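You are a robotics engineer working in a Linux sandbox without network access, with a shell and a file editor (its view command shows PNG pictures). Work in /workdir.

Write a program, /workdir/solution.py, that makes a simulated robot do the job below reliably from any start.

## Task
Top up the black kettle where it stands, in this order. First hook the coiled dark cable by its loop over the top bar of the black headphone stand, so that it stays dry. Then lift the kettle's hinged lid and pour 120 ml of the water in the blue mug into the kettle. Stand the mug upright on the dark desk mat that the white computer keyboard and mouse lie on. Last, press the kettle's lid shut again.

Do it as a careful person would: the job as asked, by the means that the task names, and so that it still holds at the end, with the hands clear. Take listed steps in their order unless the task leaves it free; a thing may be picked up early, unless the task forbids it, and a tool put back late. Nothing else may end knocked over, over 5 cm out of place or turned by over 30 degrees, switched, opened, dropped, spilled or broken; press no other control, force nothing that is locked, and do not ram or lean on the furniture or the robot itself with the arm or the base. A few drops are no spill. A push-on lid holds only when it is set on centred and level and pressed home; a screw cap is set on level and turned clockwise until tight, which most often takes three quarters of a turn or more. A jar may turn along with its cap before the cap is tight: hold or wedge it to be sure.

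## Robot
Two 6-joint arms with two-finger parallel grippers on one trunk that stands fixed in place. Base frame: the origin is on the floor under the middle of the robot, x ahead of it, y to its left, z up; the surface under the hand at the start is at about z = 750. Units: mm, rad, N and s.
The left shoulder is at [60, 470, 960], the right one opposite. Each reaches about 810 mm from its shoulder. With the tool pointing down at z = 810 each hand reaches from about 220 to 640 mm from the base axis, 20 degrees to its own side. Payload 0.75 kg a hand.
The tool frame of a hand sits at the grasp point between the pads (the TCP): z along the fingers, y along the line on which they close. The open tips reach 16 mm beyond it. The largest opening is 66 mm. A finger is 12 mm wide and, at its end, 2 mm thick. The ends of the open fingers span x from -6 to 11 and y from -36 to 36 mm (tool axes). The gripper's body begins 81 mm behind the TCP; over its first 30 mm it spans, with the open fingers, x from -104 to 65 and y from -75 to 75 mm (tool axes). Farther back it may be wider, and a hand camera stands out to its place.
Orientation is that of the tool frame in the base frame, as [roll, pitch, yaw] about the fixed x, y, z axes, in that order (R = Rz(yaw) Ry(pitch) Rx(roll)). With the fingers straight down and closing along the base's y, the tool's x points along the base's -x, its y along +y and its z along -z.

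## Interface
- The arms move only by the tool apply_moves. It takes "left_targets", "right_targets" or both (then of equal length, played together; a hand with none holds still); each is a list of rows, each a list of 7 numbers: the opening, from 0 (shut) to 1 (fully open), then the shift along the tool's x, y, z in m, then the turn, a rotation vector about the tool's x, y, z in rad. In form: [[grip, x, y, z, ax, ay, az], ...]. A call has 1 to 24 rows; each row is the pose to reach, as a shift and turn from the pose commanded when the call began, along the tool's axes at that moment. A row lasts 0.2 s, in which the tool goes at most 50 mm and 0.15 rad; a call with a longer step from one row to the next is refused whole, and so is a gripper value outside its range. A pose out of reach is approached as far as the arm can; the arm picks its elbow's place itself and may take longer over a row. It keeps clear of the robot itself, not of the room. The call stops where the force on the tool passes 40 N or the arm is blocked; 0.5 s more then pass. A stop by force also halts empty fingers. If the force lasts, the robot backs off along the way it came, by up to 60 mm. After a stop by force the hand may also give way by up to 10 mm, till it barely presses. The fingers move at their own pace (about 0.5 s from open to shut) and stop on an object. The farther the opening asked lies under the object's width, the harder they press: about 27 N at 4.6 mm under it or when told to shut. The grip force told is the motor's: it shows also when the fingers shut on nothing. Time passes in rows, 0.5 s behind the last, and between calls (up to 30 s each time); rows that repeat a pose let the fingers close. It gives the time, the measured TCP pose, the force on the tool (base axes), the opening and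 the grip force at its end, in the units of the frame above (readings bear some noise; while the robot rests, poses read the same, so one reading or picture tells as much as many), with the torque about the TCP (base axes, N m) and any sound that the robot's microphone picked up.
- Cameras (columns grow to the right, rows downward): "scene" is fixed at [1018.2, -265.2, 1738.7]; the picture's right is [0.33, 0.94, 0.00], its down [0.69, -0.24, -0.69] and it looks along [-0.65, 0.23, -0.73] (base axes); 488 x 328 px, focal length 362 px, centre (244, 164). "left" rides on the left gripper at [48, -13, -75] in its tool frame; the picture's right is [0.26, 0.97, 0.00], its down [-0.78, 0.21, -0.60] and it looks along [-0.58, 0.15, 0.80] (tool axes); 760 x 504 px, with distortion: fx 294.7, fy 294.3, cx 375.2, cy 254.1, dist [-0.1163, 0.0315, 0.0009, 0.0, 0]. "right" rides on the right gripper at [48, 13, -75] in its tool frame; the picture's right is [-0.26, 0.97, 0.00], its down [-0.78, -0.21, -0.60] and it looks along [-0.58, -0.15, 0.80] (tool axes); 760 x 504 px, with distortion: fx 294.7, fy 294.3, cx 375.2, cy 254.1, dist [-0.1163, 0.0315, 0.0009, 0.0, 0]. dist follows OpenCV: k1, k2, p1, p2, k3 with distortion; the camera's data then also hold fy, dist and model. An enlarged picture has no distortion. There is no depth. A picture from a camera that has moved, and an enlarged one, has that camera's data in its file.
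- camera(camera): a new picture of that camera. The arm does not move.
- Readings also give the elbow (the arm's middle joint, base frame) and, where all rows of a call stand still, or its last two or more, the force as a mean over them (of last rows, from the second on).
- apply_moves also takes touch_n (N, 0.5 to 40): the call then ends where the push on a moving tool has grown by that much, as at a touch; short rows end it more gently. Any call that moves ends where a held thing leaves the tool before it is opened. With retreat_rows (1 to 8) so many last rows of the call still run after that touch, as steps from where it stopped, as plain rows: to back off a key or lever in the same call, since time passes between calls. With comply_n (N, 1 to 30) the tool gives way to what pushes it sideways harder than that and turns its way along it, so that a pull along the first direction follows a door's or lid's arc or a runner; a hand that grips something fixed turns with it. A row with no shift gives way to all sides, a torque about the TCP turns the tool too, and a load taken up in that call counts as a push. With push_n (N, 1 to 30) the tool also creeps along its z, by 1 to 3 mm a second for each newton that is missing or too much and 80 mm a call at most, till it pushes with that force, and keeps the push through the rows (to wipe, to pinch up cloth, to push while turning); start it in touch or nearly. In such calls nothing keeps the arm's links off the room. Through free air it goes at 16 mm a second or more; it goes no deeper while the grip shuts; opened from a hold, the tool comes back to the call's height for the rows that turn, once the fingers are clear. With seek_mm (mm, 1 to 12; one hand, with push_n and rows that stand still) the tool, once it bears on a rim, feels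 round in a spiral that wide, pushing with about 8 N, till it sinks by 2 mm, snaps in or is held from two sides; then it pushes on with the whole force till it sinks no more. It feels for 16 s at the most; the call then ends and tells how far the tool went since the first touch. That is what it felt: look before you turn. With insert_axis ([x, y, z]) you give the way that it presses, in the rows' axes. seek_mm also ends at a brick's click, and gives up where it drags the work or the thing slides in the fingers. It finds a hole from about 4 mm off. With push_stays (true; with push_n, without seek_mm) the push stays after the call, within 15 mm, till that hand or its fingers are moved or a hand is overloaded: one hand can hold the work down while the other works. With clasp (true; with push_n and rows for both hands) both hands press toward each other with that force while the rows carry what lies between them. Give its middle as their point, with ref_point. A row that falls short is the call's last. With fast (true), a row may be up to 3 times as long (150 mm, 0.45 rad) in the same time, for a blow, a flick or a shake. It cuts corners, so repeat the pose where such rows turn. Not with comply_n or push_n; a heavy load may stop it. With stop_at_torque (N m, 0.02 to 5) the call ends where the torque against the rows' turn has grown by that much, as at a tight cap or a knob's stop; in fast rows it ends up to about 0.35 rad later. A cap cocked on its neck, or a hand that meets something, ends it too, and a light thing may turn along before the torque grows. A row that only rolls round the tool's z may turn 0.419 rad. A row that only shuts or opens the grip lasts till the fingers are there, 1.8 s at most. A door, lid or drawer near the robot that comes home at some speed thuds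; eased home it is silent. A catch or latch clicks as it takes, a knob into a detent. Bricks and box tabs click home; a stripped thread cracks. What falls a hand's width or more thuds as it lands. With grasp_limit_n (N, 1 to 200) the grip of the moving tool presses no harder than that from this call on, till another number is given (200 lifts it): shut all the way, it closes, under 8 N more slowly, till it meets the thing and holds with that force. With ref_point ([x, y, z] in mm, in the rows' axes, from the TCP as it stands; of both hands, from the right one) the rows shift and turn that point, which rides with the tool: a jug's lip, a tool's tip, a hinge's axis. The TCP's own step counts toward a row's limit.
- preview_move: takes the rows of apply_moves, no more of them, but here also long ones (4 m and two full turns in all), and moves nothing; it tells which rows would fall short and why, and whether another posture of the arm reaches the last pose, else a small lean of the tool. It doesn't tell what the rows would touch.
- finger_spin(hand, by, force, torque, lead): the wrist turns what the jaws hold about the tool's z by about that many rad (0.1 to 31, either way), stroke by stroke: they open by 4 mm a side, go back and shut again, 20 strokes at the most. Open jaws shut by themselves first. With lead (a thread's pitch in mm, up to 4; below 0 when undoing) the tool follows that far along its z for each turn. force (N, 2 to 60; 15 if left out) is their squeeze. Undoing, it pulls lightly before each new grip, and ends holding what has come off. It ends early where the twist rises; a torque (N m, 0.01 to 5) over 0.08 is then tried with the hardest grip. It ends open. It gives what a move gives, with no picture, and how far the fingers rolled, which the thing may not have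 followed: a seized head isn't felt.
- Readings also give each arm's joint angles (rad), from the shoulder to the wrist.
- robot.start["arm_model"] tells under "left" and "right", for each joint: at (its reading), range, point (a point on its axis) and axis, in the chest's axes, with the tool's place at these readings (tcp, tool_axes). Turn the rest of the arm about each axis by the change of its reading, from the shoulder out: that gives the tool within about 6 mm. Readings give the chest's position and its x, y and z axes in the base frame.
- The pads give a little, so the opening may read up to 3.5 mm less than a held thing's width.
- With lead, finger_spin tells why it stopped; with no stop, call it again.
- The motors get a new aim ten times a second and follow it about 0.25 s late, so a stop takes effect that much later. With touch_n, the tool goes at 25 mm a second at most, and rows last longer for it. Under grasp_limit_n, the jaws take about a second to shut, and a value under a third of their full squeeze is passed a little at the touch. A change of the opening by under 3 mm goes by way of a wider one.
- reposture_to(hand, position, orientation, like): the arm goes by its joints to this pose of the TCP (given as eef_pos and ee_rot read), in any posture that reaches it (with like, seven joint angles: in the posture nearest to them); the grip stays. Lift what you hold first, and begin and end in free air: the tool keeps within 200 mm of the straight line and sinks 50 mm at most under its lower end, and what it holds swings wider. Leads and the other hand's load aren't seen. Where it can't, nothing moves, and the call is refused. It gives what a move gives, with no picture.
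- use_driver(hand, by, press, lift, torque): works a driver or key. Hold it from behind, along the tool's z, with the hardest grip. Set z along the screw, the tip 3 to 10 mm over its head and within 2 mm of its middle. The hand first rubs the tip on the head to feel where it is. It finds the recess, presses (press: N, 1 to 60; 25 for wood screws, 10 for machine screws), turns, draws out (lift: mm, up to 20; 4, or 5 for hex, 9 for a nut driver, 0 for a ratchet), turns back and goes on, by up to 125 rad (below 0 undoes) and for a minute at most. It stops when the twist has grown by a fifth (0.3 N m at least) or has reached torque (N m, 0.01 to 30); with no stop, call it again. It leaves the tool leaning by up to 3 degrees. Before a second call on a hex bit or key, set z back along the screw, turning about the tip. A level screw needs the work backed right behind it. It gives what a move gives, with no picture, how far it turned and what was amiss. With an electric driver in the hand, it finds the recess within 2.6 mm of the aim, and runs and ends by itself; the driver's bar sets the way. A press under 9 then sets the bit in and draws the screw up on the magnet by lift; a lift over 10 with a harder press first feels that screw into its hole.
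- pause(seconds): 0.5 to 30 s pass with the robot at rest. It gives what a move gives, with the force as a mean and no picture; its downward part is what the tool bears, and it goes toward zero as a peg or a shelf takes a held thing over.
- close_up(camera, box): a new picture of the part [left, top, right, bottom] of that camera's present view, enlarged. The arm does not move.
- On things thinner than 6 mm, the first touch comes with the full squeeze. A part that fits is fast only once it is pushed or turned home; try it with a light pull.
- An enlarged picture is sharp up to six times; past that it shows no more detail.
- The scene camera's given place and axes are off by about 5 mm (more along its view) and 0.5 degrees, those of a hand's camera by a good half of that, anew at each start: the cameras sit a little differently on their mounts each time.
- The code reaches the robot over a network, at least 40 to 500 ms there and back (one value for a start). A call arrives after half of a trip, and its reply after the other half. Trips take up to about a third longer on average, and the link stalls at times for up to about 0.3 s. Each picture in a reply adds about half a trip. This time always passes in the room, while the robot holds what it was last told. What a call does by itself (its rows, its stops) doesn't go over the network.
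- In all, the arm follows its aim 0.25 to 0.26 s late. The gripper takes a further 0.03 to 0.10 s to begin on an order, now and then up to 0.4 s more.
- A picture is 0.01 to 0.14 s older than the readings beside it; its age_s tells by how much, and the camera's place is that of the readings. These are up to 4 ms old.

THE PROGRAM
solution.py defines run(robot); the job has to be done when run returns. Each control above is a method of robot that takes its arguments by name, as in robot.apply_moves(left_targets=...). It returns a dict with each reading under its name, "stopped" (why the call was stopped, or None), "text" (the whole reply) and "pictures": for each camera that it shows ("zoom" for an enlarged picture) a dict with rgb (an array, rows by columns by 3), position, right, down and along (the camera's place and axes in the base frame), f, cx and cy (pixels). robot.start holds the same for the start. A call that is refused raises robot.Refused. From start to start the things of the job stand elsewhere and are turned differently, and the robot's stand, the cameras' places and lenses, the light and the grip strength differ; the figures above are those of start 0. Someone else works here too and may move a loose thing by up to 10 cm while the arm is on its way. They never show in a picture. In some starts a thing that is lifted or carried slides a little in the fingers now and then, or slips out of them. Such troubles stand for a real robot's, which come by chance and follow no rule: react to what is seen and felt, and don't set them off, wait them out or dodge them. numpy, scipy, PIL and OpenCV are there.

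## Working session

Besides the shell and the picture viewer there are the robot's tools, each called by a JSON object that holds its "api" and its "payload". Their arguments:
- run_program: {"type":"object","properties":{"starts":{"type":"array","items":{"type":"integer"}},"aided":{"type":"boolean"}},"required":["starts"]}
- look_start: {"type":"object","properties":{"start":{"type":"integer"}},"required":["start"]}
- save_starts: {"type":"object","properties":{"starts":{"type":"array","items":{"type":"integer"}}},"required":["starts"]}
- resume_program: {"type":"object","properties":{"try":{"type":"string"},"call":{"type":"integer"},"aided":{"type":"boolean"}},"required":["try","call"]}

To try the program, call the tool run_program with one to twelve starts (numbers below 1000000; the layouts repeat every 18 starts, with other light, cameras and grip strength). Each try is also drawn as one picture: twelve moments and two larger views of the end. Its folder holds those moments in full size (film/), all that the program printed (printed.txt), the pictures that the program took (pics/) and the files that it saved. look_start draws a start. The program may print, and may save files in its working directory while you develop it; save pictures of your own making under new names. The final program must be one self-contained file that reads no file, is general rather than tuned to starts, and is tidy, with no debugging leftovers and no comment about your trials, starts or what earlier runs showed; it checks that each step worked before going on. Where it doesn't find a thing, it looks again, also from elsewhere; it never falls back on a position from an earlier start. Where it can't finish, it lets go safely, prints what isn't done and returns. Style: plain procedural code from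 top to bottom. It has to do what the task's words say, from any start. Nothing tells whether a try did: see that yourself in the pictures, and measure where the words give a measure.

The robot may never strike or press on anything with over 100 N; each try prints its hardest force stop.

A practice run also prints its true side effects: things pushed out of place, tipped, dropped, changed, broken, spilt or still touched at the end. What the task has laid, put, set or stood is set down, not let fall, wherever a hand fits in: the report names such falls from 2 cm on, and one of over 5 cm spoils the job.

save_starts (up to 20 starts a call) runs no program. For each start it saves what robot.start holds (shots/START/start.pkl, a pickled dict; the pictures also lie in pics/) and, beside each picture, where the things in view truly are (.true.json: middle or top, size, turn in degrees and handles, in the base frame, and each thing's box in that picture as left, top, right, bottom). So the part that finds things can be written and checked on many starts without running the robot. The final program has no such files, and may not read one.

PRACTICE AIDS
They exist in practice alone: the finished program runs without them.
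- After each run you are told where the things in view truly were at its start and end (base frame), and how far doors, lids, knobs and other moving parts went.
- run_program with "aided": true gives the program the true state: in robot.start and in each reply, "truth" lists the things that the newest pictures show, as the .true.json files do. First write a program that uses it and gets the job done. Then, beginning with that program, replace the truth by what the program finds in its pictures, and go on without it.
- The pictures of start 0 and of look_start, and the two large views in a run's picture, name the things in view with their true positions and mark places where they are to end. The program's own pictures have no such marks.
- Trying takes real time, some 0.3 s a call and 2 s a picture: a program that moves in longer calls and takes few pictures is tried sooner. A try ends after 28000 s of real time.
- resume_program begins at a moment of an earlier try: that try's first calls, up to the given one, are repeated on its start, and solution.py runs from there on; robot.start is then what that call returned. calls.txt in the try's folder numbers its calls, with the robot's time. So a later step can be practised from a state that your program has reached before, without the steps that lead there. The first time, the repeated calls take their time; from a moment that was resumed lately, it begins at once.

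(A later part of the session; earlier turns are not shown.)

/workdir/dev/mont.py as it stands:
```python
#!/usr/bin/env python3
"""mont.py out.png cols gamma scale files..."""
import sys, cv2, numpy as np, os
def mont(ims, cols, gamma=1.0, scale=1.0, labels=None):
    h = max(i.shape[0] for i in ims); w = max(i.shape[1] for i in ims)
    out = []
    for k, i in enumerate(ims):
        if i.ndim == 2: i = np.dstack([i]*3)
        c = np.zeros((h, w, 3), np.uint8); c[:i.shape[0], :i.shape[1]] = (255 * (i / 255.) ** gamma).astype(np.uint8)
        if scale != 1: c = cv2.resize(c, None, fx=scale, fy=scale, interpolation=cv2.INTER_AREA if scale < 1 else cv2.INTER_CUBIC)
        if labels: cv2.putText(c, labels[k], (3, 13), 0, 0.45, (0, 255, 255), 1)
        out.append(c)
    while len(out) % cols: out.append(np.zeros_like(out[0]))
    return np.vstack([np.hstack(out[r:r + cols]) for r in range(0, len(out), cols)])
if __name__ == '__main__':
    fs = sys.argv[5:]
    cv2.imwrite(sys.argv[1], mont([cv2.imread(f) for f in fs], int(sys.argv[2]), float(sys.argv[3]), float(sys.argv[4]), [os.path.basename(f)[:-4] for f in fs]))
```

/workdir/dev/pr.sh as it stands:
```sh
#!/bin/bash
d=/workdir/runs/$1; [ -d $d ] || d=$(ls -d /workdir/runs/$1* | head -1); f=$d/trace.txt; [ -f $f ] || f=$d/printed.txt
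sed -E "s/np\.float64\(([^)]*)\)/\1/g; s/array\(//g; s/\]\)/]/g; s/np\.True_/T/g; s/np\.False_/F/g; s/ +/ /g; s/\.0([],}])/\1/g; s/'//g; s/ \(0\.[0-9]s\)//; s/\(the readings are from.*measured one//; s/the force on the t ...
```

{"api": "run_program", "payload": {"starts": [53,43,23,28,18,37,16,29], "aided": true}}

```text
start 53: the program ran to its end; ended at 655 s after 259 calls; force stops 0; side effects: none; picture: runs/026_start53/film.png
truly, at the start (base frame, mm): coiled cable middle [302.0, -253.0, 757.0], turned 167.0 degrees; headphone stand top [428.0, -384.0, 1020.0], turned 170.0 degrees; kettle lid middle [353.0, -51.0, 949.0], turned to -0.0 degrees (shut 0.0, open 82.0); mug middle [375.0, 329.0, 797.0], turned 71.0 degrees; kettle middle [345.0, -24.0, 848.0], turned 106.0 degrees; desk mat middle [666.0, 305.0, 751.0], turned -91.0 degrees; kettle switch middle [432.0, 26.0, 772.0], turned to -0.0 degrees (shut 0.0, open 14.0)
truly, at the end (base frame, mm): coiled cable middle [436.0, -372.0, 979.0], turned -34.0 degrees; headphone stand top [428.0, -384.0, 1020.0], turned 170.0 degrees; kettle lid middle [352.0, -51.0, 949.0], turned to -0.0 degrees (shut 0.0, open 82.0); mug middle [572.0, -83.0, 800.0], turned 20.0 degrees; kettle middle [345.0, -23.0, 848.0], turned 105.0 degrees; desk mat middle [666.0, 305.0, 751.0], turned -91.0 degrees; headphone stand middle [427.0, -393.0, 890.0], turned 170.0 degrees
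truly, parts that move: kettle lid turns from 0 (shut) to 82 (open) degrees: -0 at the start, -0 to 82 on the way, -0 at the end; kettle switch turns from 0 (shut) to 14 (open) degrees: -0 at the start, -0 to -0 on the way, 0 at the end; right alt key slides from 0 (shut) to 2 (open) mm: -0 at the start, -0 to -0 on the way, -0 at the end; menu key slides from 0 (shut) to 2 (open) mm: -0 at the start, -0 to -0 on the way, -0 at the end; space key slides from 0 (shut) to 2 (open) mm: -0 at the start, -0 to -0 on the way, -0 at the end; right ctrl key slides from 0 (shut) to 2 (open) mm: -0 at the start, -0 to -0 on the way, -0 at the end; alt key slides from 0 (shut) to 2 (open) mm: -0 at the start, -0 to -0 on the way, -0 at the end; arrow left key slides from 0 (shut) to 2 (open) mm: -0 at the start, -0 to -0 on the way, -0 at the end
poured 118 ml

start 43: the program ran to its end; ended at 413 s after 163 calls; force stops 0; side effects: none; picture: runs/026_start43/film.png
truly, at the start (base frame, mm): coiled cable middle [337.0, -213.0, 757.0], turned -50.0 degrees; headphone stand top [473.0, -252.0, 1021.0], turned -90.0 degrees; kettle lid middle [440.0, 0.0, 949.0], turned to -0.0 degrees (shut 0.0, open 82.0); mug middle [332.0, 223.0, 797.0], turned 0.0 degrees; kettle middle [412.0, 3.0, 848.0], turned 174.0 degrees; desk mat middle [716.0, 355.0, 751.0], turned -91.0 degrees; kettle switch middle [399.0, 102.0, 772.0], turned to -0.0 degrees (shut 0.0, open 14.0); headphone stand middle [485.0, -251.0, 891.0], turned -90.0 degrees
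truly, at the end (base frame, mm): coiled cable middle [471.0, -254.0, 978.0], turned -90.0 degrees; headphone stand top [473.0, -252.0, 1021.0], turned -90.0 degrees; kettle lid middle [439.0, 0.0, 949.0], turned to -0.0 degrees (shut 0.0, open 82.0); mug middle [609.0, 251.0, 800.0], turned -177.0 degrees; kettle middle [411.0, 4.0, 848.0], turned 173.0 degrees; desk mat middle [716.0, 355.0, 751.0], turned -91.0 degrees
truly, parts that move: kettle lid turns from 0 (shut) to 82 (open) degrees: -0 at the start, -0 to 82 on the way, -0 at the end; kettle switch turns from 0 (shut) to 14 (open) degrees: -0 at the start, -0 to -0 on the way, 0 at the end; number pad comma key slides from 0 (shut) to 2 (open) mm: -0 at the start, -0 to -0 on the way, -0 at the end; number pad point key slides from 0 (shut) to 2 (open) mm: -0 at the start, -0 to -0 on the way, -0 at the end; number pad ok key slides from 0 (shut) to 2 (open) mm: -0 at the start, -0 to -0 on the way, -0 at the end; mouse button slides from 0 (shut) to 1 (open) mm: -0 at the start, -0 to -0 on the way, -0 at the end; number pad three key slides from 0 (shut) to 2 (open) mm: -0 at the start, -0 to -0 on the way, -0 at the end; number pad zero key slides from 0 (shut) to 2 (open) mm: -0 at the start, -0 to -0 on the way, -0 at the end
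poured 124 ml

start 23: the program ran to its end; ended at 410 s after 165 calls; force stops 0; side effects: none; picture: runs/026_start23/film.png
truly, at the start (base frame, mm): coiled cable middle [287.0, -229.0, 757.0], turned -72.0 degrees; headphone stand top [452.0, -302.0, 1020.0], turned 178.0 degrees; kettle lid middle [412.0, 6.0, 949.0], turned to -0.0 degrees (shut 0.0, open 82.0); mug middle [374.0, 180.0, 797.0], turned -38.0 degrees; kettle middle [384.0, 8.0, 848.0], turned 177.0 degrees; desk mat middle [716.0, 355.0, 751.0], turned -91.0 degrees; kettle switch middle [364.0, 105.0, 772.0], turned to -0.0 degrees (shut 0.0, open 14.0); headphone stand middle [452.0, -311.0, 890.0], turned 178.0 degrees
truly, at the end (base frame, mm): coiled cable middle [458.0, -301.0, 977.0], turned 7.0 degrees; headphone stand top [455.0, -301.0, 1020.0], turned 175.0 degrees; kettle lid middle [411.0, 6.0, 949.0], turned to -0.0 degrees (shut 0.0, open 82.0); mug middle [634.0, 299.0, 800.0], turned 60.0 degrees; kettle middle [383.0, 8.0, 848.0], turned 177.0 degrees; desk mat middle [716.0, 355.0, 751.0], turned -91.0 degrees; headphone stand middle [454.0, -310.0, 890.0], turned 175.0 degrees
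truly, parts that move: kettle lid turns from 0 (shut) to 82 (open) degrees: -0 at the start, -0 to 82 on the way, -0 at the end; kettle switch turns from 0 (shut) to 14 (open) degrees: -0 at the start, -0 to -0 on the way, 0 at the end; number pad comma key slides from 0 (shut) to 2 (open) mm: -0 at the start, -0 to -0 on the way, -0 at the end; number pad point key slides from 0 (shut) to 2 (open) mm: -0 at the start, -0 to -0 on the way, -0 at the end; number pad ok key slides from 0 (shut) to 2 (open) mm: -0 at the start, -0 to -0 on the way, -0 at the end; mouse button slides from 0 (shut) to 1 (open) mm: -0 at the start, -0 to -0 on the way, -0 at the end; number pad zero key slides from 0 (shut) to 2 (open) mm: -0 at the start, -0 to -0 on the way, -0 at the end; arrow right key slides from 0 (shut) to 2 (open) mm: -0 at the start, -0 to -0 on the way, -0 at the end
poured 127 ml

start 28: the program ran to its end; ended at 440 s after 163 calls; force stops 0; side effects: none; picture: runs/026_start28/film.png
truly, at the start (base frame, mm): coiled cable middle [248.0, -232.0, 757.0], turned -54.0 degrees; headphone stand top [423.0, -302.0, 1021.0], turned -90.0 degrees; kettle lid middle [349.0, -30.0, 949.0], turned to -0.0 degrees (shut 0.0, open 82.0); mug middle [302.0, 188.0, 797.0], turned 143.0 degrees; kettle middle [323.0, -20.0, 848.0], turned 159.0 degrees; desk mat middle [666.0, 305.0, 751.0], turned -91.0 degrees; headphone stand middle [435.0, -301.0, 891.0], turned -90.0 degrees
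truly, at the end (base frame, mm): coiled cable middle [420.0, -297.0, 978.0], turned 82.0 degrees; headphone stand top [423.0, -302.0, 1021.0], turned -90.0 degrees; kettle lid middle [349.0, -30.0, 949.0], turned to -0.0 degrees (shut 0.0, open 82.0); mug middle [603.0, 277.0, 800.0], turned -78.0 degrees; kettle middle [323.0, -19.0, 848.0], turned 159.0 degrees; desk mat middle [666.0, 305.0, 751.0], turned -91.0 degrees; headphone stand middle [435.0, -301.0, 891.0], turned -90.0 degrees
truly, parts that move: kettle lid turns from 0 (shut) to 82 (open) degrees: -0 at the start, -0 to 81.8 on the way, -0 at the end; kettle switch turns from 0 (shut) to 14 (open) degrees: -0 at the start, -0 to -0 on the way, 0 at the end; right alt key slides from 0 (shut) to 2 (open) mm: -0 at the start, -0 to -0 on the way, -0 at the end; menu key slides from 0 (shut) to 2 (open) mm: -0 at the start, -0 to -0 on the way, -0 at the end; space key slides from 0 (shut) to 2 (open) mm: -0 at the start, -0 to -0 on the way, -0 at the end; right ctrl key slides from 0 (shut) to 2 (open) mm: -0 at the start, -0 to -0 on the way, -0 at the end; number pad comma key slides from 0 (shut) to 2 (open) mm: -0 at the start, -0 to -0 on the way, -0 at the end; number pad point key slides from 0 (shut) to 2 (open) mm: -0 at the start, -0 to -0 on the way, -0 at the end
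poured 116 ml

start 18: the program ran to its end; ended at 332 s after 128 calls; force stops 0; side effects: mug blue tipped; spilled 179 ml or g; something was spilt; picture: runs/026_start18/film.png
truly, at the start (base frame, mm): coiled cable middle [379.0, -242.0, 757.0], turned -179.0 degrees; headphone stand top [398.0, -406.0, 1020.0], turned -55.0 degrees; kettle lid middle [433.0, -68.0, 949.0], turned to -0.0 degrees (shut 0.0, open 82.0); mug middle [370.0, 230.0, 797.0], turned -116.0 degrees; kettle middle [426.0, -41.0, 848.0], turned 104.0 degrees; desk mat middle [716.0, 305.0, 751.0], turned -91.0 degrees; headphone stand middle [405.0, -401.0, 890.0], turned -55.0 degrees
truly, at the end (base frame, mm): coiled cable middle [386.0, -410.0, 977.0], turned 105.0 degrees; headphone stand top [398.0, -406.0, 1020.0], turned -55.0 degrees; kettle lid middle [420.0, -20.0, 1006.0], turned to 81.8 degrees (shut 0.0, open 82.0); mug middle [306.0, -5.0, 781.0], turned -142.0 degrees; kettle middle [426.0, -41.0, 848.0], turned 105.0 degrees; desk mat middle [716.0, 305.0, 751.0], turned -91.0 degrees; kettle switch middle [514.0, 7.0, 772.0], turned to 0.0 degrees (shut 0.0, open 14.0)
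truly, parts that move: kettle lid turns from 0 (shut) to 82 (open) degrees: -0 at the start, -0 to 82 on the way, 81.8 at the end; kettle switch turns from 0 (shut) to 14 (open) degrees: -0 at the start, -0 to -0 on the way, 0 at the end; number pad comma key slides from 0 (shut) to 2 (open) mm: -0 at the start, -0 to -0 on the way, -0 at the end; number pad point key slides from 0 (shut) to 2 (open) mm: -0 at the start, -0 to -0 on the way, -0 at the end; mouse button slides from 0 (shut) to 1 (open) mm: -0 at the start, -0 to -0 on the way, -0 at the end; arrow left key slides from 0 (shut) to 2 (open) mm: -0 at the start, -0 to -0 on the way, -0 at the end; arrow down key slides from 0 (shut) to 2 (open) mm: -0 at the start, -0 to -0 on the way, -0 at the end; right ctrl key slides from 0 (shut) to 2 (open) mm: -0 at the start, -0 to -0 on the way, -0 at the end
    raise RuntimeError("the mug has left the fingers")
RuntimeError: the mug has left the fingers

start 37: the program ran to its end; ended at 423 s after 163 calls; force stops 0; side effects: none; picture: runs/026_start37/film.png
truly, at the start (base frame, mm): coiled cable middle [267.0, -280.0, 757.0], turned -126.0 degrees; headphone stand top [432.0, -458.0, 1020.0], turned -176.0 degrees; kettle lid middle [421.0, -94.0, 949.0], turned to -0.0 degrees (shut 0.0, open 82.0); mug middle [399.0, 215.0, 797.0], turned 38.0 degrees; kettle middle [420.0, -122.0, 848.0], turned -90.0 degrees; desk mat middle [666.0, 255.0, 751.0], turned -91.0 degrees; kettle switch middle [323.0, -146.0, 772.0], turned to -0.0 degrees (shut 0.0, open 14.0)
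truly, at the end (base frame, mm): coiled cable middle [434.0, -446.0, 976.0], turned 21.0 degrees; headphone stand top [432.0, -458.0, 1020.0], turned -176.0 degrees; kettle lid middle [420.0, -93.0, 949.0], turned to -0.0 degrees (shut 0.0, open 82.0); mug middle [591.0, 270.0, 800.0], turned 121.0 degrees; kettle middle [420.0, -121.0, 848.0], turned -90.0 degrees; desk mat middle [666.0, 255.0, 751.0], turned -91.0 degrees; kettle switch middle [323.0, -146.0, 772.0], turned to 0.0 degrees (shut 0.0, open 14.0)
truly, parts that move: kettle lid turns from 0 (shut) to 82 (open) degrees: -0 at the start, -0 to 81.8 on the way, -0 at the end; kettle switch turns from 0 (shut) to 14 (open) degrees: -0 at the start, -0 to -0 on the way, 0 at the end; space key slides from 0 (shut) to 2 (open) mm: -0 at the start, -0 to -0 on the way, -0 at the end; right alt key slides from 0 (shut) to 2 (open) mm: -0 at the start, -0 to -0 on the way, -0 at the end; alt key slides from 0 (shut) to 2 (open) mm: -0 at the start, -0 to -0 on the way, -0 at the end; number pad comma key slides from 0 (shut) to 2 (open) mm: -0 at the start, -0 to -0 on the way, -0 at the end; mouse wheel turns from 0 (shut) to 360 (open) degrees: 0 at the start, 0 to 0 on the way, 0 at the end; number pad point key slides from 0 (shut) to 2 (open) mm: -0 at the start, -0 to -0 on the way, -0 at the end
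poured 125 ml

start 16: the program ran to its end; ended at 465 s after 204 calls; force stops 0; side effects: none; picture: runs/026_start16/film.png
truly, at the start (base frame, mm): coiled cable middle [241.0, -180.0, 757.0], turned -76.0 degrees; headphone stand top [423.0, -252.0, 1021.0], turned -90.0 degrees; kettle lid middle [362.0, 71.0, 949.0], turned to -0.0 degrees (shut 0.0, open 82.0); mug middle [385.0, 340.0, 797.0], turned -28.0 degrees; kettle middle [334.0, 65.0, 848.0], turned -167.0 degrees; desk mat middle [666.0, 355.0, 751.0], turned -91.0 degrees; kettle switch middle [289.0, 153.0, 772.0], turned to -0.0 degrees (shut 0.0, open 14.0); headphone stand middle [435.0, -251.0, 891.0], turned -90.0 degrees
truly, at the end (base frame, mm): coiled cable middle [424.0, -249.0, 978.0], turned 99.0 degrees; headphone stand top [423.0, -252.0, 1021.0], turned -90.0 degrees; kettle lid middle [361.0, 71.0, 949.0], turned to -0.0 degrees (shut 0.0, open 82.0); mug middle [573.0, 332.0, 800.0], turned 100.0 degrees; kettle middle [333.0, 65.0, 848.0], turned -168.0 degrees; desk mat middle [666.0, 355.0, 751.0], turned -91.0 degrees; headphone stand middle [435.0, -251.0, 891.0], turned -90.0 degrees
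truly, parts that move: kettle lid turns from 0 (shut) to 82 (open) degrees: -0 at the start, -0 to 81.8 on the way, -0 at the end; kettle switch turns from 0 (shut) to 14 (open) degrees: -0 at the start, -0 to -0 on the way, 0 at the end; menu key slides from 0 (shut) to 2 (open) mm: -0 at the start, -0 to -0 on the way, -0 at the end; right ctrl key slides from 0 (shut) to 2 (open) mm: -0 at the start, -0 to -0 on the way, -0 at the end; right alt key slides from 0 (shut) to 2 (open) mm: -0 at the start, -0 to -0 on the way, -0 at the end; arrow left key slides from 0 (shut) to 2 (open) mm: -0 at the start, -0 to -0 on the way, -0 at the end; arrow down key slides from 0 (shut) to 2 (open) mm: -0 at the start, -0 to -0 on the way, -0 at the end; space key slides from 0 (shut) to 2 (open) mm: -0 at the start, -0 to -0 on the way, -0 at the end
poured 133 ml

start 29: the program ran to its end; ended at 497 s after 171 calls; force stops 0; side effects: none; picture: runs/026_start29/film.png
truly, at the start (base frame, mm): coiled cable middle [248.0, -399.0, 757.0], turned 78.0 degrees; headphone stand top [409.0, -454.0, 1020.0], turned 160.0 degrees; kettle lid middle [338.0, -107.0, 949.0], turned to -0.0 degrees (shut 0.0, open 82.0); mug middle [290.0, 103.0, 797.0], turned 55.0 degrees; kettle middle [322.0, -131.0, 848.0], turned -122.0 degrees; desk mat middle [666.0, 255.0, 751.0], turned -91.0 degrees; headphone stand middle [406.0, -462.0, 890.0], turned 160.0 degrees
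truly, at the end (base frame, mm): coiled cable middle [413.0, -443.0, 976.0], turned -75.0 degrees; headphone stand top [409.0, -454.0, 1020.0], turned 160.0 degrees; kettle lid middle [337.0, -108.0, 949.0], turned to -0.0 degrees (shut 0.0, open 82.0); mug middle [590.0, 293.0, 800.0], turned 120.0 degrees; kettle middle [321.0, -132.0, 848.0], turned -123.0 degrees; desk mat middle [666.0, 255.0, 751.0], turned -91.0 degrees; kettle switch middle [227.0, -98.0, 772.0], turned to 0.0 degrees (shut 0.0, open 14.0)
truly, parts that move: kettle lid turns from 0 (shut) to 82 (open) degrees: -0 at the start, -0 to 81.8 on the way, -0 at the end; kettle switch turns from 0 (shut) to 14 (open) degrees: -0 at the start, -0 to -0 on the way, 0 at the end; space key slides from 0 (shut) to 2 (open) mm: -0 at the start, -0 to -0 on the way, -0 at the end; right alt key slides from 0 (shut) to 2 (open) mm: -0 at the start, -0 to -0 on the way, -0 at the end; fn key slides from 0 (shut) to 2 (open) mm: -0 at the start, -0 to -0 on the way, -0 at the end; alt key slides from 0 (shut) to 2 (open) mm: -0 at the start, -0 to -0 on the way, -0 at the end; ctrl key slides from 0 (shut) to 2 (open) mm: -0 at the start, -0 to -0 on the way, -0 at the end; number pad point key slides from 0 (shut) to 2 (open) mm: -0 at the start, -0 to -0 on the way, -0 at the end
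poured 133 ml
```

```bash
cd /workdir/dev; ./pr.sh 026_start18 | sed -n '/== top_up/,$p' | grep -v -E "refit|travel|watch"
```

```text
== top_up
 [85] fit_mug -> (left 295 0 [0.95 0.47])
 [85] confirm mug -> (True 0.67 [379.8 249.2 -115.5] 751.8 {[370 230 797] -116 t0})
 [86] fit_mug -> (left 832 0.4 [0.95 0.7 ])
 [86] water_level -> [55.9 0.54]
 [86] gauge left -> 184.7
 [86] settings right -> (-inf [0. 0. 0.])
 [86] pourings 150 left -> (-inf [80.  -91.5 30. ]) (1.3s)
 [86] settings left -> (-0 [650.2 408.9 -160. ])
 [86] settings left -> (-inf [0. 0. 0.])
 [86] settings left -> (-0 [650.2 408.9 -160. ])
 [86] pourings 150 right -> (-0.49 [176.  176.4 80. ]) (7.5s)
 [86] settings right -> (-0.8 [265. -90. 120.])
 [86] settings left -> (-1.91 [265. 60. -120.])
 [87] settings left -> (-1.91 [265. 60. -120.])
 [89] fit_mug -> (left 295 0 [0.71 0.33])
 [89] confirm mug -> (True 0.55 [381.1 249.7 -116.0] 751 {[370 230 797] -116 t0})
 [90] glide 10 left -> ([2.2  -0.97 1.14] F [3.4 -1.7 5.8] w 44.5)
 [91] fit_mug -> (left 295 0 [0.74 0.34])
 [91] confirm mug -> (True 0.54 [380.8 249.6 -116.0] 750.9 {[370 230 797] -116 t0})
 [92] glide 10 left -> ([-0.2  0.58 0.03] F [2 -0.2 4.7] w 44.5)
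 [93] grip 0 left -> 6.7
 [94] glide 4 left -> ([-0.96 1.99 -5.03] F [-1.3 0 -15.1] w 6.1)
 [96] fit_mug -> (scene 2701 3.5 [0.68 0.82])
 [96] fit_mug -> (scene 2701 3.5 [0.67 0.82])
 [96] fit_mug -> (scene 2701 3.5 [0.67 0.82])
 [96] fit_mug -> (scene 2701 3.5 [0.68 0.82])
 [96] fit_mug -> (left 295 3.5 [0.62 0.29])
 [96] seat_mug left -> (True 3.5 [6. -35. -11.] [0.43 -0.02 -0.9 ] w 6.1 bend 95 F 15 {[366 231 809] -119 t3})
 [97] glide 8 left -> ([0.27 0.05 -0.78] F [4.2 -1 -12.1] w 6.1)
 [99] fit_mug -> (scene 2702 0.5 [0.67 0.82])
 [99] fit_mug -> (scene 2702 0.5 [0.67 0.82])
 [99] fit_mug -> (scene 2702 0.5 [0.68 0.82])
 [99] fit_mug -> (scene 2702 0.5 [0.66 0.82])
 [99] fit_mug -> (left 295 0.5 [0.62 0.29])
 [99] seat_mug left -> (True 0.5 [6. -35. -11.] [0.43 -0.02 -0.9 ] w 6.1 bend 95 F 13 {[369 231 848] -119 t0})
CHECKPOINT take_mug call 99
 [99] settings left -> (-2.13 [290. 90. -120.])
 [102] fit_mug -> (scene 2702 0.3 [0.69 0.72])
 [102] fit_mug -> (scene 2702 0.3 [0.69 0.72])
 [102] fit_mug -> (scene 2702 0.3 [0.68 0.72])
 [102] fit_mug -> (scene 2702 0.3 [0.69 0.72])
 [102] fit_mug -> (left 295 0.3 [0.62 0.28])
 [102] seat_mug left -> (True 0.3 [6. -35. -11.] [0.42 -0.02 -0.91] w 6.1 bend 91 F 15 {[276 72 857] -121 t1})
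 [103] glide 8 left -> ([-0.95 -0.45 -1.25] F [-0.3 0.3 1.9] w 6.1)
 [105] fit_mug -> (scene 2702 0.1 [0.67 0.63])
 [105] fit_mug -> (scene 2702 0.1 [0.67 0.64])
 [105] fit_mug -> (scene 2702 0.1 [0.67 0.63])
 [105] fit_mug -> (scene 2702 0.1 [0.67 0.64])
 [105] fit_mug -> (left 295 0.1 [0.62 0.28])
 [105] seat_mug left -> (True 0.1 [6. -35. -11.] [0.43 -0.02 -0.9 ] w 6.1 bend 93 F 2 {[276 71 810] -122 t1})
 [106] glide 2.5 left -> ([0.87 -0.74 8.06] F [2.8 1.3 15.6] w 6.1)
 [107] grip 44.0 left -> 44.3
 [108] glide 8 left -> ([1.5  -0.98 4.46] F [-1.5 1.2 -9.1] w 44.3)
CHECKPOINT set_mug call 108
 [111] fit_kettle -> (True 0.58 [438.6 -66.8  104.3] 79.8 {[420 -20 1006] now: 82})
 [114] fit_mug -> (right 295 0 [0.77 0.42])
 [114] confirm mug -> (True 0.61 [291.5 88.4 -115.3] 750.1 {[278 71 797] -121 t0})
 [115] glide 10 right -> ([2.06 -0.45 -0.13] F [-0.5 2.5 4.9] w 43.7)
 [116] fit_mug -> (right 295 0 [0.73 0.67])
 [116] confirm mug -> (True 0.58 [291.6 88.5 -122.1] 749.8 {[278 71 797] -121 t0})
 [117] glide 10 right -> ([-1.08 0.35 1.5 ] F [1 1.9 5.6] w 43.7)
 [118] grip 0 right -> 6.9
 [119] glide 4 right -> ([-3.45 -3.04 -15.2] F [-0.5 -0.6 -13.5] w 5.7)
 [121] fit_mug -> (scene 2701 3.1 [0.6  0.59])
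 [121] fit_mug -> (scene 2701 3.1 [0.6  0.59])
 [121] fit_mug -> (scene 2701 3.1 [0.6  0.59])
 [121] fit_mug -> (scene 2701 2.9 [0.6  0.59])
 [121] fit_mug -> (right 295 3.1 [0.44 0.41])
 [121] seat_mug right -> (True 3.1 [7. -33. -9.] [0.4  0.02 -0.92] w 5.7 bend 65 F 14 {[276 75 798] -129 t4})
 [122] glide 8 right -> ([-0.59 -1.63 -7.11] F [-1.8 -1 -15] w 5.7)
 [124] fit_mug -> (scene 2701 1 [0.59 0.58])
 [124] fit_mug -> (scene 2701 1 [0.59 0.58])
 [124] fit_mug -> (scene 2701 1 [0.59 0.58])
 [124] fit_mug -> (scene 2701 1 [0.59 0.58])
 [124] fit_mug -> (right 295 1 [0.44 0.4 ])
 [124] seat_mug right -> (True 1 [7. -33. -9.] [0.4  0.01 -0.92] w 5.7 bend 60 F 15 {[273 71 832] -130 t1})
CHECKPOINT take_mug call 124
 [124] pourings 400 right -> (-0.63 [168.  -60.8 55. ])
 STOP call 125 stopped in row 12 (right hand): the held thing left the tool; the commanded pose is now the measured one
 [128] fit_mug -> (scene 2702 0.4 [0.02 0.01])
 [128] fit_mug -> (scene 2702 0.4 [0.03 0.02])
 [128] fit_mug -> (scene 2702 0.8 [0.01 0. ])
 [128] fit_mug -> (scene 2702 0.8 [0.01 0. ])
 [128] fit_mug -> (right 295 1.7 [0. 0.])
 [128] fit_mug -> (right 295 10.3 [0.02 0.02])
 [128] seat_mug right -> (False 1 [7. -33. -9.] [0.4  0.01 -0.92] w 0.2 bend 72 F 10 {[306 -5 781] -142 t89})
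Traceback (most recent call last):
 File "solution.py" line 2052 in run
 print(== step); globals()[step](w)
 ~~~~~~~~~~~~~~~^^^
 File "solution.py" line 1904 in top_up
 poured = pour(w arm tilts water full - TOP_UP)
 File "solution.py" line 2032 in g
 r = f(w *a); checkpoint(w name); return r
 File "solution.py" line 1853 in pour
 choice = over_kettle(w arm tilts choice)
 File "solution.py" line 2006 in g
 t0 = time.process_time(); r = f(*a **k)
 ~^^^^^^^^^
 File "solution.py" line 1842 in over_kettle
 check_hold(w arm)
 ~~~~~~~~~~^^^^^^^^
 File "solution.py" line 1762 in check_hold
 raise RuntimeError("the mug has left the fingers")
RuntimeError: the mug has left the fingers
CHECKPOINT fail call 128
```

View /workdir/runs/026_start18/film.png

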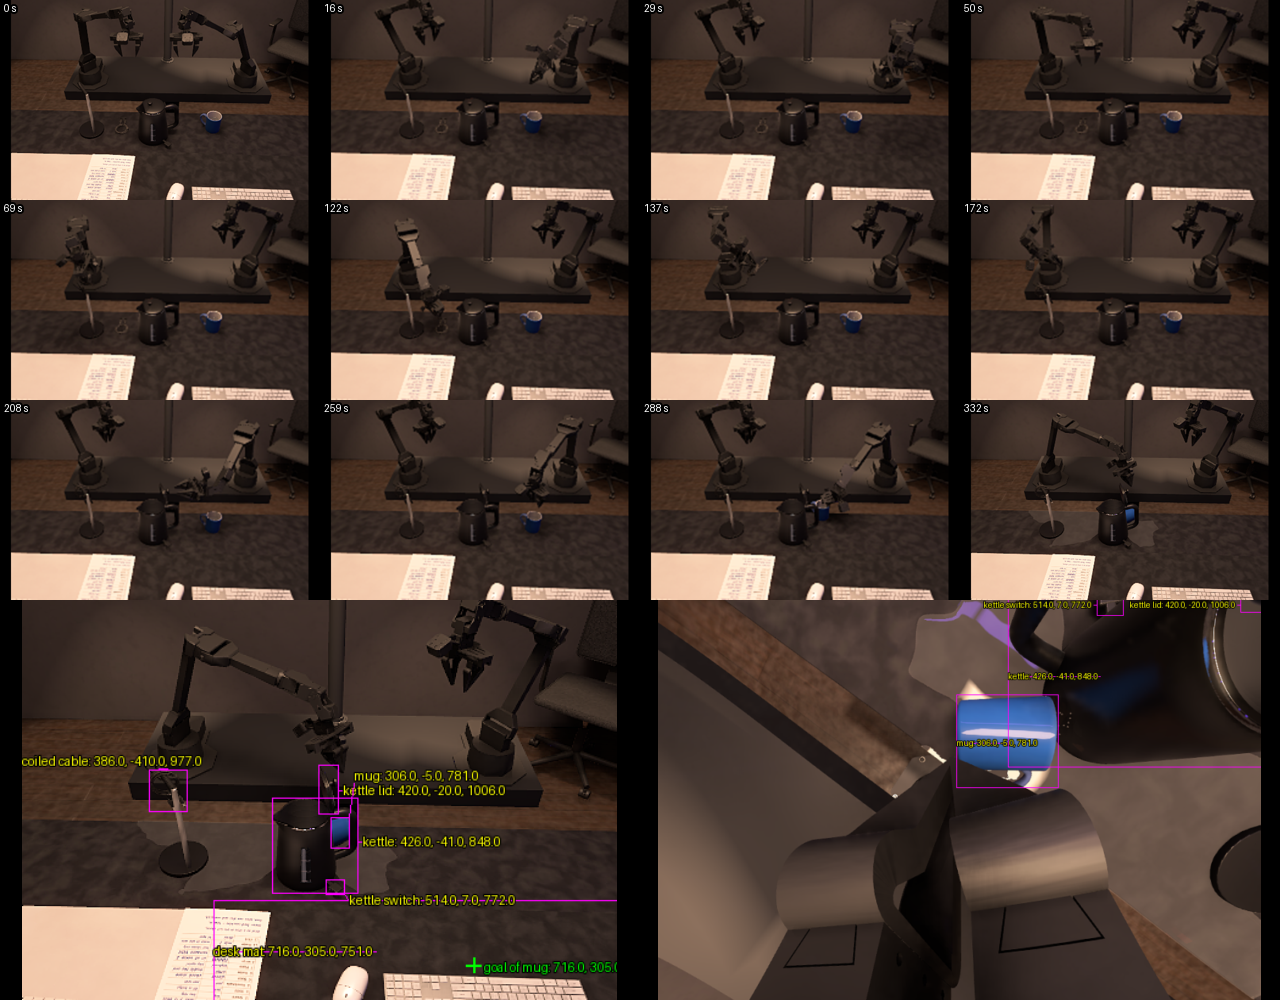

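```bash
cd /workdir/dev; cat u.py | head -60; cat t77.py t78.py
```

```text
import pickle, sys, os, glob, time, json
from sol import *
from mont import mont
np.set_printoptions(suppress=True, linewidth=200, precision=2)
def load(run, name='world.pkl'):
    return SimpleNamespace(**pickle.load(open(sorted(glob.glob(f'/workdir/runs/{run}*'))[0] + '/' + name, 'rb')))
def show(ims, cols=2, gamma=0.6, scale=1.0, name='m', labels=None):
    cv2.imwrite(f'/workdir/pics/{name}.png', mont([np.clip(i, 0, 255).astype(np.uint8)[..., ::-1] if i.ndim == 3 else np.clip(i, 0, 255).astype(np.uint8) for i in ims], cols, gamma, scale, labels))
def dots(view, pts, colour=(0, 255, 0), im=None, r=0):
    im = view.rgb.copy() if im is None else im
    px, seen = project(view, np.reshape(pts, (-1, 3)))
    for u, v in px[seen]:
        if r: cv2.circle(im, (int(round(u)), int(round(v))), r, colour, -1)
        else: im[int(round(v)), int(round(u))] = colour
    return im
def plane(view, origin, a, b, ra, rb, res=0.4, tick=20, gamma=0.55):
    """picture on the plane origin + s*a + t*b; s to the right, t up"""
    s = np.arange(ra[0], ra[1], res); t = np.arange(rb[1], rb[0], -res)
    P = origin + s[None, :, None] * a + t[:, None, None] * b
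    px, seen = project(view, P)
    im = (255 * (sample(view.rgb, px) / 255.) ** gamma * seen[..., None]).astype(np.uint8)
    ov = im.copy()
    for v in range(int(np.ceil(ra[0] / tick)) * tick, int(ra[1]), tick):
        x = int(round((v - ra[0]) / res)); cv2.line(ov, (x, 0), (x, len(t)), (0, 255, 255), 1); cv2.putText(im, str(v), (x + 1, len(t) - 3), 0, 0.35, (255, 255, 0), 1)
    for v in range(int(np.ceil(rb[0] / tick)) * tick, int(rb[1]), tick):
        y = int(round((rb[1] - v) / res)); cv2.line(ov, (0, y), (len(s), y), (0, 255, 255), 1); cv2.putText(im, str(v), (1, y - 2), 0, 0.35, (255, 255, 0), 1)
    return cv2.addWeighted(im, 0.8, ov, 0.2, 0)
def true_poses(tr):
    out = {}
    def at(p, yaw): return shift(p[0], p[1], DESK) @ turn(Z, yaw * DEG)
    if 'kettle' in tr:
        out['kettle'] = at(tr['kettle']['centre'], tr['kettle']['yaw']) @ shift(-31.5, 0, 0)
    if 'mug' in tr:
        out['mug'] = at(tr['mug']['centre'], tr['mug']['yaw'])
    if 'coiled cable' in tr:
        out['cable'] = at(tr['coiled cable']['centre'], tr['coiled cable']['yaw'])
    if 'headphone stand top' in tr:
        out['stand'] = at(tr['headphone stand top']['top'], tr['headphone stand top']['yaw'] - 90)
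    return out
def draw(view, parts, blockers=(), gamma=0.6, colour=(0, 255, 0)):
    im = (255 * (view.rgb / 255.) ** gamma).astype(np.uint8)
    for shape, pose in parts:
        for u, v in visible_outline(view, shape, pose, blockers)[1]: cv2.circle(im, (int(round(u)), int(round(v))), 1, colour, -1)
    return im
def xyyaw(p): return np.array([p[0, 3], p[1, 3], np.arctan2(p[1, 0], p[0, 0]) / DEG])
OFF = {'kettle': 0, 'mug': -19, 'stand': -10.5, 'cable': -22}
def truth_of(tr): return {k: p @ shift(OFF[k], 0, 0) for k, p in true_poses(tr).items()}
def at_shot(run, ckpt, call):
    """world as it was at one of the program's pictures"""
    w = load(run, ckpt + '.pkl')
    S = pickle.load(open(sorted(glob.glob(f'/workdir/runs/{run}*'))[0] + '/shots.pkl', 'rb'))
    L = pickle.load(open(sorted(glob.glob(f'/workdir/runs/{run}*'))[0] + '/log.pkl', 'rb'))
    v = next(v for v in S if v.call == call)
    w.things, w.lid = dict(v.things), v.lid
    for h, arm in w.arms.items():
        arm.load = v.loads[h] and SimpleNamespace(name=v.loads[h][0], pose=v.loads[h][1])
        if arm.load: arm.opening = 0
    for e in L[:call + 1]: note(w, e[2])
    return w, v
def run_dir(run): return (glob.glob(f'/workdir/runs/{run}') or sorted(glob.glob(f'/workdir/runs/{run}*')))[0]
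from u import *
import re
for run in sys.argv[1:]:
    d = run_dir(run); L = pickle.load(open(d + '/log.pkl', 'rb'))
    seats = {}
    for l in open(d + '/trace.txt'):
        m = re.search(r'\[(\d+)\] seat_mug (\w+) -> \((\w+), np.float64\(([\d.]+)\), array\(\[(.*?)\]\), array\(\[(.*?)\]\)', l)
        if m: seats[int(m.group(1))] = (m.group(2), float(m.group(4)), np.array(m.group(5).split(','), float), np.array(m.group(6).split(','), float))
    print(run, end=': ')
    last = {}
    for i, (name, kw, r, pics) in enumerate(L):
        for h in ('left', 'right'):
            wd = r.get(h + '_width')
            if wd is None: continue
            if i > 70 and 1 < wd < 9 and abs(wd - last.get(h, 0)) > 0.25: print(f"[{i} {h[0]} t{r['time']:.0f} w{wd}{' F' + str(r[h + '_finger_force']) if last.get(h, 0) > 9 else ''}{' fast' if kw.get('fast') else ''}]", end=' ')
            if abs(wd - last.get(h, 0)) > 0.25: last[h] = wd
        if i in seats: print(f"({seats[i][1]:.0f}° z{seats[i][2][2]:.0f} l{np.degrees(np.arcsin(seats[i][3][0])):.0f})", end=' ')
    print('\n')
from u import *
import re
def pose_of(r, h):
    p = shift(r[h + '_eef_pos']); p[:3, :3] = Rotation.from_euler('xyz', r[h + '_ee_rot']).as_matrix(); return p
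for run in sys.argv[1:]:
    d = run_dir(run); L = pickle.load(open(d + '/log.pkl', 'rb'))
    seats = {}
    for l in open(d + '/trace.txt'):
        m = re.search(r'\[(\d+)\] seat_mug (\w+) -> \((\w+), np.float64\(([\d.]+)\), array\(\[(.*?)\]\), array\(\[(.*?)\]\)', l)
        if m: seats[int(m.group(1))] = (m.group(2), float(m.group(4)), np.array(m.group(5).split(','), float), np.array(m.group(6).split(','), float))
    print(run); hold = None; prev = {}
    for i, (name, kw, r, pics) in enumerate(L):
        if i in seats: hold = seats[i]; print(f"      seat tilt {hold[1]:.0f} top {hold[2]} lean {np.degrees(np.arcsin(hold[3][0])):.0f}")
        if hold and name == 'apply_moves' and hold[0] + '_targets' in kw and prev[hold[0] + '_width'] < 10:
            h = hold[0]; rows = np.array(kw[h + '_targets']); p0 = pose_of(prev, h)
            T = np.array([p0 @ twist(np.r_[row[4:], 1000 * row[1:4]]) for row in rows])
            T = np.concatenate([[p0], T]); axis = hold[3]; com = hold[2] - 55 * axis - np.array([3, 0, 5])
            g = -T[:, 2, :3]
            tq = np.cross(com, 4.5 * g)
            P = T[:, :3, 3]; acc = np.linalg.norm(np.diff(np.vstack([P[:1], P, P[-1:]]), 2, axis=0), axis=1).max() / 0.04
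            print(f"   {i} rows {len(rows)} dt {r['time'] - prev['time']:.1f} swivel {tq[:, 1].min():4.0f} {tq[:, 1].max():4.0f} tilt {np.degrees(np.arccos((g @ -axis).clip(-1, 1))).max():.0f} acc {acc:.0f} w {prev[h + '_width']} -> {r[h + '_width']}", 'fast' if kw.get('fast') else '', '<<<' if prev[h + '_width'] - r[h + '_width'] > 0.35 else '')
        prev = {**prev, **r}
```

```bash
cd /workdir/dev; for r in 026_start16 026_start29 026_start23; do echo "#### $r"; ./pr.sh $r | sed -n '/== top_up/,/== mug_to/p' | grep -v -E "fit_mug|refit|travel|watch|settings|confirm|CHECK|water_level|grip"; done
```

```text
#### 026_start16
== top_up
 [80] gauge left -> 186.6
 [80] pourings 150 left -> (-0.27 [136.  139.5 80. ]) (5.3s)
 [80] pourings 150 right -> (-2.92 [200.  -71.5 105. ]) (2.2s)
 [83] fit_kettle -> (True 0.55 [364.4 74.0 -164.9] 85 {[312 60 1006] now: 81.8})
 [86] glide 10 left -> ([0.97 -1.23 0.77] F [1 -0.1 6.1] w 44.2)
 [88] glide 10 left -> ([-0.75 -1.53 0.99] F [2 -0.1 5.5] w 44.2)
 [90] glide 4 left -> ([-0.17 0.37 -4.67] F [0.6 0.5 -15] w 5.8)
 [92] seat_mug left -> (True 12.7 [7. 36. -8.] [0.26 -0.  -0.97] w 5.8 bend 91 F 15 {[370 341 806] -13 t12})
 [93] glide 8 left -> ([-1.62 -0.43 -1.89] F [17.7 -5.5 -8.6] w 5.8)
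 [95] seat_mug left -> (True 1.1 [7. 38. -7.] [0.27 0.02 -0.96] w 5.8 bend 95 F 20 {[379 346 846] -13 t2})
 [95] pourings 400 left -> (-0.45 [128.  157.1 80. ])
 [98] seat_mug left -> (True 26.1 [7. 38. -6.] [0.23 0.01 -0.97] w 5 bend 81 F 11 {[400 205 993] 1 t26})
 [99] fit_kettle -> (True 0.69 [367.9 71.  -167.8 ] 81.3 {[312 60 1006] now: 81.8})
 [99] pourings 400 left -> (-0.6 [128.  155.8 80. ])
 [103] seat_mug left -> (True 40.8 [7. 38. -6.] [0.23 0.01 -0.97] w 5 bend 71 F 21 {[421 52 1021] 14 t41})
 [104] fit_kettle -> (True 0.64 [367.9 70.8 -167.8] 81.3 {[312 60 1006] now: 81.8})
 [104] over_kettle left -> True (4.9s)
 [104] sweep_to_keep 186.6 126.6 0.7206866640585801 -> 62.8
 [105] glide 5 left -> ([-0.06 -0.71 -3.96] F [8 -8.6 2.3] w 5.0)
 [107] pourings 400 left -> (-0.63 [128.  155.7 80. ])
 [110] seat_mug left -> (True 37.7 [9. 37. -8.] [0.22 -0.06 -0.97] w 4.9 bend 71 F 10 {[417 50 1022] 15 t37})
 [111] fit_kettle -> (True 0.64 [368.0 70.8 -167.7] 81.3 {[312 60 1006] now: 81.8})
 [111] pourings 400 left -> (-0.69 [120.  158.8 105. ])
 [114] seat_mug left -> (True 41.5 [9. 37. -8.] [0.22 -0.06 -0.97] w 4.9 bend 67 F 23 {[415 40 1047] 7 t41})
 [115] fit_kettle -> (True 0.65 [368.0 70.7 -167.7] 82.5 {[312 60 1006] now: 81.8})
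 [115] over_kettle left -> True (3.0s)
 [115] sweep_to_keep 147.2 66.6 0.7206866640585801 -> 75.1
 [116] glide 5 left -> ([1.14 0.3  0.96] F [-12.9 13.5 -10.9] w 4.9)
 [123] seat_mug left -> (True 5.7 [6. 38. -5.] [0.16 0.01 -0.99] w 4.9 bend 60 F 5 {[576 364 856] 99 t6})
 [124] glide 8 left -> ([-0.41 0.28 0.94] F [-24.4 3.1 -3.9] w 4.9)
 [126] seat_mug left -> (True 0.2 [6. 38. -4.] [0.16 0.01 -0.99] w 4.9 bend 54 F 25 {[575 363 816] 94 t0})
 [128] glide 2.5 left -> ([3.26 0.74 7.23] F [-0.4 0.9 8.1] w 4.9)
 [130] glide 8 left -> ([1.89 -0.76 1.23] F [-0.7 0.3 -8.6] w 43.4)
 [133] gauge left -> 79.8
 [133] pourings 150 left -> (-0.26 [136.  139.5 80. ]) (5.2s)
 [133] pourings 150 right -> (-1.83 [240.  -71.5 105. ]) (2.3s)
 [136] fit_kettle -> (True 0.49 [368.5 74.7 -166.0] 81.7 {[312 60 1006] now: 81.8})
 [140] glide 10 left -> ([-2.09 -0.74 -1.99] F [20.4 -1.2 -4] w 43.4)
 [142] glide 10 left -> ([0.72 0.98 4.11] F [3.1 1.6 5.8] w 43.4)
 [144] glide 4 left -> ([-1.62 -0.38 -6.76] F [2.2 -1.5 -14.2] w 6.9)
 [146] seat_mug left -> (True 2.3 [6. 37. -7.] [0.44 0.03 -0.9 ] w 6.9 bend 82 F 14 {[573 357 810] 109 t2})
 [147] glide 8 left -> ([0.34 2.12 -2.34] F [0 -1.4 -14.5] w 6.9)
 [149] seat_mug left -> (True 0.5 [6. 37. -7.] [0.44 0.03 -0.9 ] w 6.9 bend 78 F 15 {[571 359 847] 110 t0})
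 [149] pourings 400 left -> (-0.29 [136.  144.1 80. ])
 [153] seat_mug left -> (True 25.8 [7. 37. -7.] [0.43 0.02 -0.9 ] w 6.8 bend 75 F 11 {[496 217 992] 41 t26})
 [154] fit_kettle -> (True 0.68 [367.9 71.2 -167.7] 81.4 {[312 60 1006] now: 81.8})
 [154] pourings 400 left -> (-0.38 [136.  135.0 80. ])
 [158] seat_mug left -> (True 41.3 [7. 38. -4.] [0.28 0.01 -0.96] w 5.4 bend 67 F 20 {[427 50 1021] 8 t41})
 [159] fit_kettle -> (True 0.64 [367.8 71.0 -167.8 ] 81.3 {[312 60 1006] now: 81.8})
 [159] pourings 400 left -> (-0.65 [128.  135.3 105. ])
 [162] seat_mug left -> (True 41.4 [8. 38. -5.] [0.28 0.02 -0.96] w 5.4 bend 60 F 25 {[426 43 1048] 1 t41})
 [163] fit_kettle -> (True 0.65 [367.8 71.0 -168.0] 83.4 {[312 60 1006] now: 81.8})
 [163] over_kettle left -> True (5.3s)
 [163] sweep_to_keep 79.8 66.6 0.7206866640585801 -> 77.2
 [164] glide 5 left -> ([0.26 -0.28 0.49] F [-9.2 8.9 -8.7] w 5.4)
 [171] seat_mug left -> (True 1.5 [7. 38. -4.] [0.26 0.02 -0.97] w 5.5 bend 61 F 7 {[573 332 858] 100 t2})
 [172] glide 8 left -> ([-0.87 -1.65 1.05] F [1.4 0.1 1.5] w 5.5)
 [174] seat_mug left -> (True 0.2 [7. 38. -4.] [0.26 0.02 -0.97] w 5.5 bend 62 F 2 {[572 331 816] 98 t1})
 [175] glide 2.5 left -> ([0.77 -0.06 7.4 ] F [-14.3 2.4 6.5] w 5.5)
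 [177] glide 8 left -> ([1.63 0.12 0.34] F [1.6 -0.3 -8.6] w 44.5)
 [180] gauge left -> 53.2
poured 133 ml
== mug_to_mat
#### 026_start29
== top_up
 [86] gauge left -> 183.6
 [86] pourings 150 left -> (-0.94 [160.  71.5 105. ]) (3.6s)
 [86] pourings 150 right -> (-1.31 [224.  -51.5 105. ]) (7.5s)
 [89] fit_kettle -> (True 0.65 [344.2 -105.9 -121.5] 81.7 {[311 -149 1006] now: 81.8})
 [93] glide 10 left -> ([1.13 -0.31 0.34] F [1.9 -0.9 5.9] w 43.9)
 [95] glide 10 left -> ([-0.78 -0.94 -0.1 ] F [0 0.7 4.9] w 43.9)
 [97] glide 4 left -> ([-2.45 0.66 -9.13] F [0.2 -1.8 -15.9] w 7.1)
 [99] seat_mug left -> (True 0.7 [6. 35. -10.] [0.45 0.02 -0.89] w 7.1 bend 95 F 16 {[286 100 806] 60 t1})
 [100] glide 8 left -> ([0.23 0.18 -1.89] F [0.5 -2.1 -15.2] w 7.1)
 [102] seat_mug left -> (True 0.7 [6. 35. -10.] [0.45 0.03 -0.89] w 7.1 bend 93 F 15 {[286 102 845] 60 t1})
 [102] pourings 400 left -> (-0.43 [176.  79.5 55. ])
 [110] seat_mug left -> (True 26.7 [6. 35. -10.] [0.45 0.02 -0.89] w 7.2 bend 91 F 13 {[319 107 988] 124 t27})
 [111] fit_kettle -> (True 0.71 [348.2 -105.0 -123.2] 80.1 {[311 -149 1006] now: 81.8})
 [111] pourings 400 left -> (-0.42 [176.  79.6 55. ])
 [115] seat_mug left -> (True 42.1 [6. 35. -10.] [0.45 0.02 -0.89] w 7.2 bend 66 F 6 {[407 -41 1002] 93 t42})
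 [116] fit_kettle -> (True 0.69 [347.8 -104.9  -123.2] 81.6 {[311 -149 1006] now: 81.8})
 [116] over_kettle left -> True (1.8s)
 [116] sweep_to_keep 183.6 123.6 0.7313081568535305 -> 63.4
 [117] glide 5 left -> ([-0.58 -0.2  -1.92] F [1 3.6 -0.1] w 7.2)
 [119] pourings 400 left -> (-0.45 [176.  81.6 55. ])
 [122] seat_mug left -> (True 41.7 [6. 35. -11.] [0.45 0.02 -0.89] w 7.2 bend 66 F 14 {[407 -39 991] 93 t42})
 [123] fit_kettle -> (True 0.68 [348.0 -105.0 -123.3] 81.5 {[311 -149 1006] now: 81.8})
 [123] over_kettle left -> True (1.0s)
 [123] sweep_to_keep 123.2 63.6 0.7313081568535305 -> 75.4
 [124] glide 5 left -> ([1.25 0.33 -3.52] F [1.4 -4.7 -12.1] w 7.2)
 [136] seat_mug left -> (True 0.3 [6. 35. -10.] [0.44 0.02 -0.9 ] w 7.1 bend 61 F 27 {[588 292 853] 120 t0})
 [137] glide 8 left -> ([1.14 0.37 9.93] F [1.5 -1.3 2.1] w 7.1)
 [139] seat_mug left -> (True 0.8 [6. 35. -10.] [0.44 0.03 -0.9 ] w 7.1 bend 63 F 3 {[590 293 823] 120 t1})
 [140] glide 2.5 left -> ([1.25 1.66 8.67] F [-4.2 1.6 7.8] w 7.1)
 [142] glide 8 left -> ([1.77 -0.79 1.25] F [1.8 0.2 -8.5] w 44.0)
 [145] gauge left -> 50.7
poured 133 ml
== mug_to_mat
#### 026_start23
== top_up
 [95] gauge left -> 179.1
 [95] pourings 150 left -> (-1.23 [136.  -164.4 105. ]) (5.4s)
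 [95] pourings 150 right -> (-1.43 [224.  -55.5 105. ]) (6.1s)
 [98] fit_kettle -> (True 0.6 [423.3 3.49 179.8] 78.5 {[362 8 1006] now: 82})
 [101] glide 10 left -> ([0.85 -0.36 0.41] F [4 -0.7 6.2] w 44.4)
 [103] glide 10 left -> ([-2.  -0.27 0.83] F [2.7 -1.9 6.4] w 44.4)
 [105] glide 4 left -> ([-2.59 2.71 -8.86] F [-0.7 1.4 -16.2] w 7.2)
 [107] seat_mug left -> (True 0.8 [6. 36. -9.] [0.46 0.02 -0.89] w 7.2 bend 100 F 16 {[370 182 807] -35 t1})
 [108] glide 8 left -> ([-0.9  1.69 -3.47] F [-1 -0.4 -15.7] w 7.1)
 [110] seat_mug left -> (True 0.5 [6. 36. -10.] [0.46 0.03 -0.89] w 7.1 bend 97 F 16 {[367 184 844] -35 t0})
 [110] pourings 400 left -> (-1.22 [136.  -176.7 105. ])
 [113] seat_mug left -> (True 27.5 [6. 36. -10.] [0.46 0.03 -0.89] w 7.1 bend 83 F 20 {[452 143 998] -42 t28})
 [114] fit_kettle -> (True 0.71 [424.7 0.59 175.7] 79.7 {[362 8 1006] now: 82})
 [114] pourings 400 left -> (-1.23 [136.  -179.0 105. ])
 [118] seat_mug left -> (True 41.5 [6. 36. -10.] [0.47 0.03 -0.88] w 7.1 bend 56 F 22 {[476 -27 1056] -45 t42})
 [119] fit_kettle -> (True 0.67 [424.4 0.73 175.7] 79.8 {[362 8 1006] now: 82})
 [119] over_kettle left -> True (4.4s)
 [119] sweep_to_keep 179.1 119.1 0.7330382858376184 -> 64.2
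 [120] glide 5 left -> ([-0.39 1.14 -1.26] F [-21.6 16.1 -11.2] w 7.1)
 [122] pourings 400 left -> (-1.26 [136.  177.1 105. ])
 [125] seat_mug left -> (True 41 [6. 36. -10.] [0.46 0.02 -0.89] w 7.1 bend 56 F 31 {[478 -30 1047] -46 t42})
 [126] fit_kettle -> (True 0.68 [424.5 0.63 175.6] 79.7 {[362 8 1006] now: 81.9})
 [126] over_kettle left -> True
 [126] sweep_to_keep 119.7 59.1 0.7330382858376184 -> 76.6
 [127] glide 5 left -> ([-0.65 -0.19 -4.09] F [23.1 -18.2 0.6] w 7.1)
 [138] seat_mug left -> (True 5.5 [5. 37. -7.] [0.37 0.03 -0.93] w 6 bend 63 F 5 {[639 298 861] 55 t6})
 [139] glide 8 left -> ([-0.16 1.28 1.07] F [-25.3 7.7 -3.1] w 6.0)
 [141] seat_mug left -> (True 0 [5. 36. -7.] [0.37 0.04 -0.93] w 6 bend 60 F 27 {[633 301 818] 61 t1})
 [142] glide 2.5 left -> ([1.11 0.53 5.87] F [2.5 -0.7 8.5] w 6.0)
 [144] glide 8 left -> ([1.24 -1.68 -1.42] F [-1.6 0.4 -8.7] w 43.9)
 [147] gauge left -> 51.6
poured 127 ml
== mug_to_mat
```

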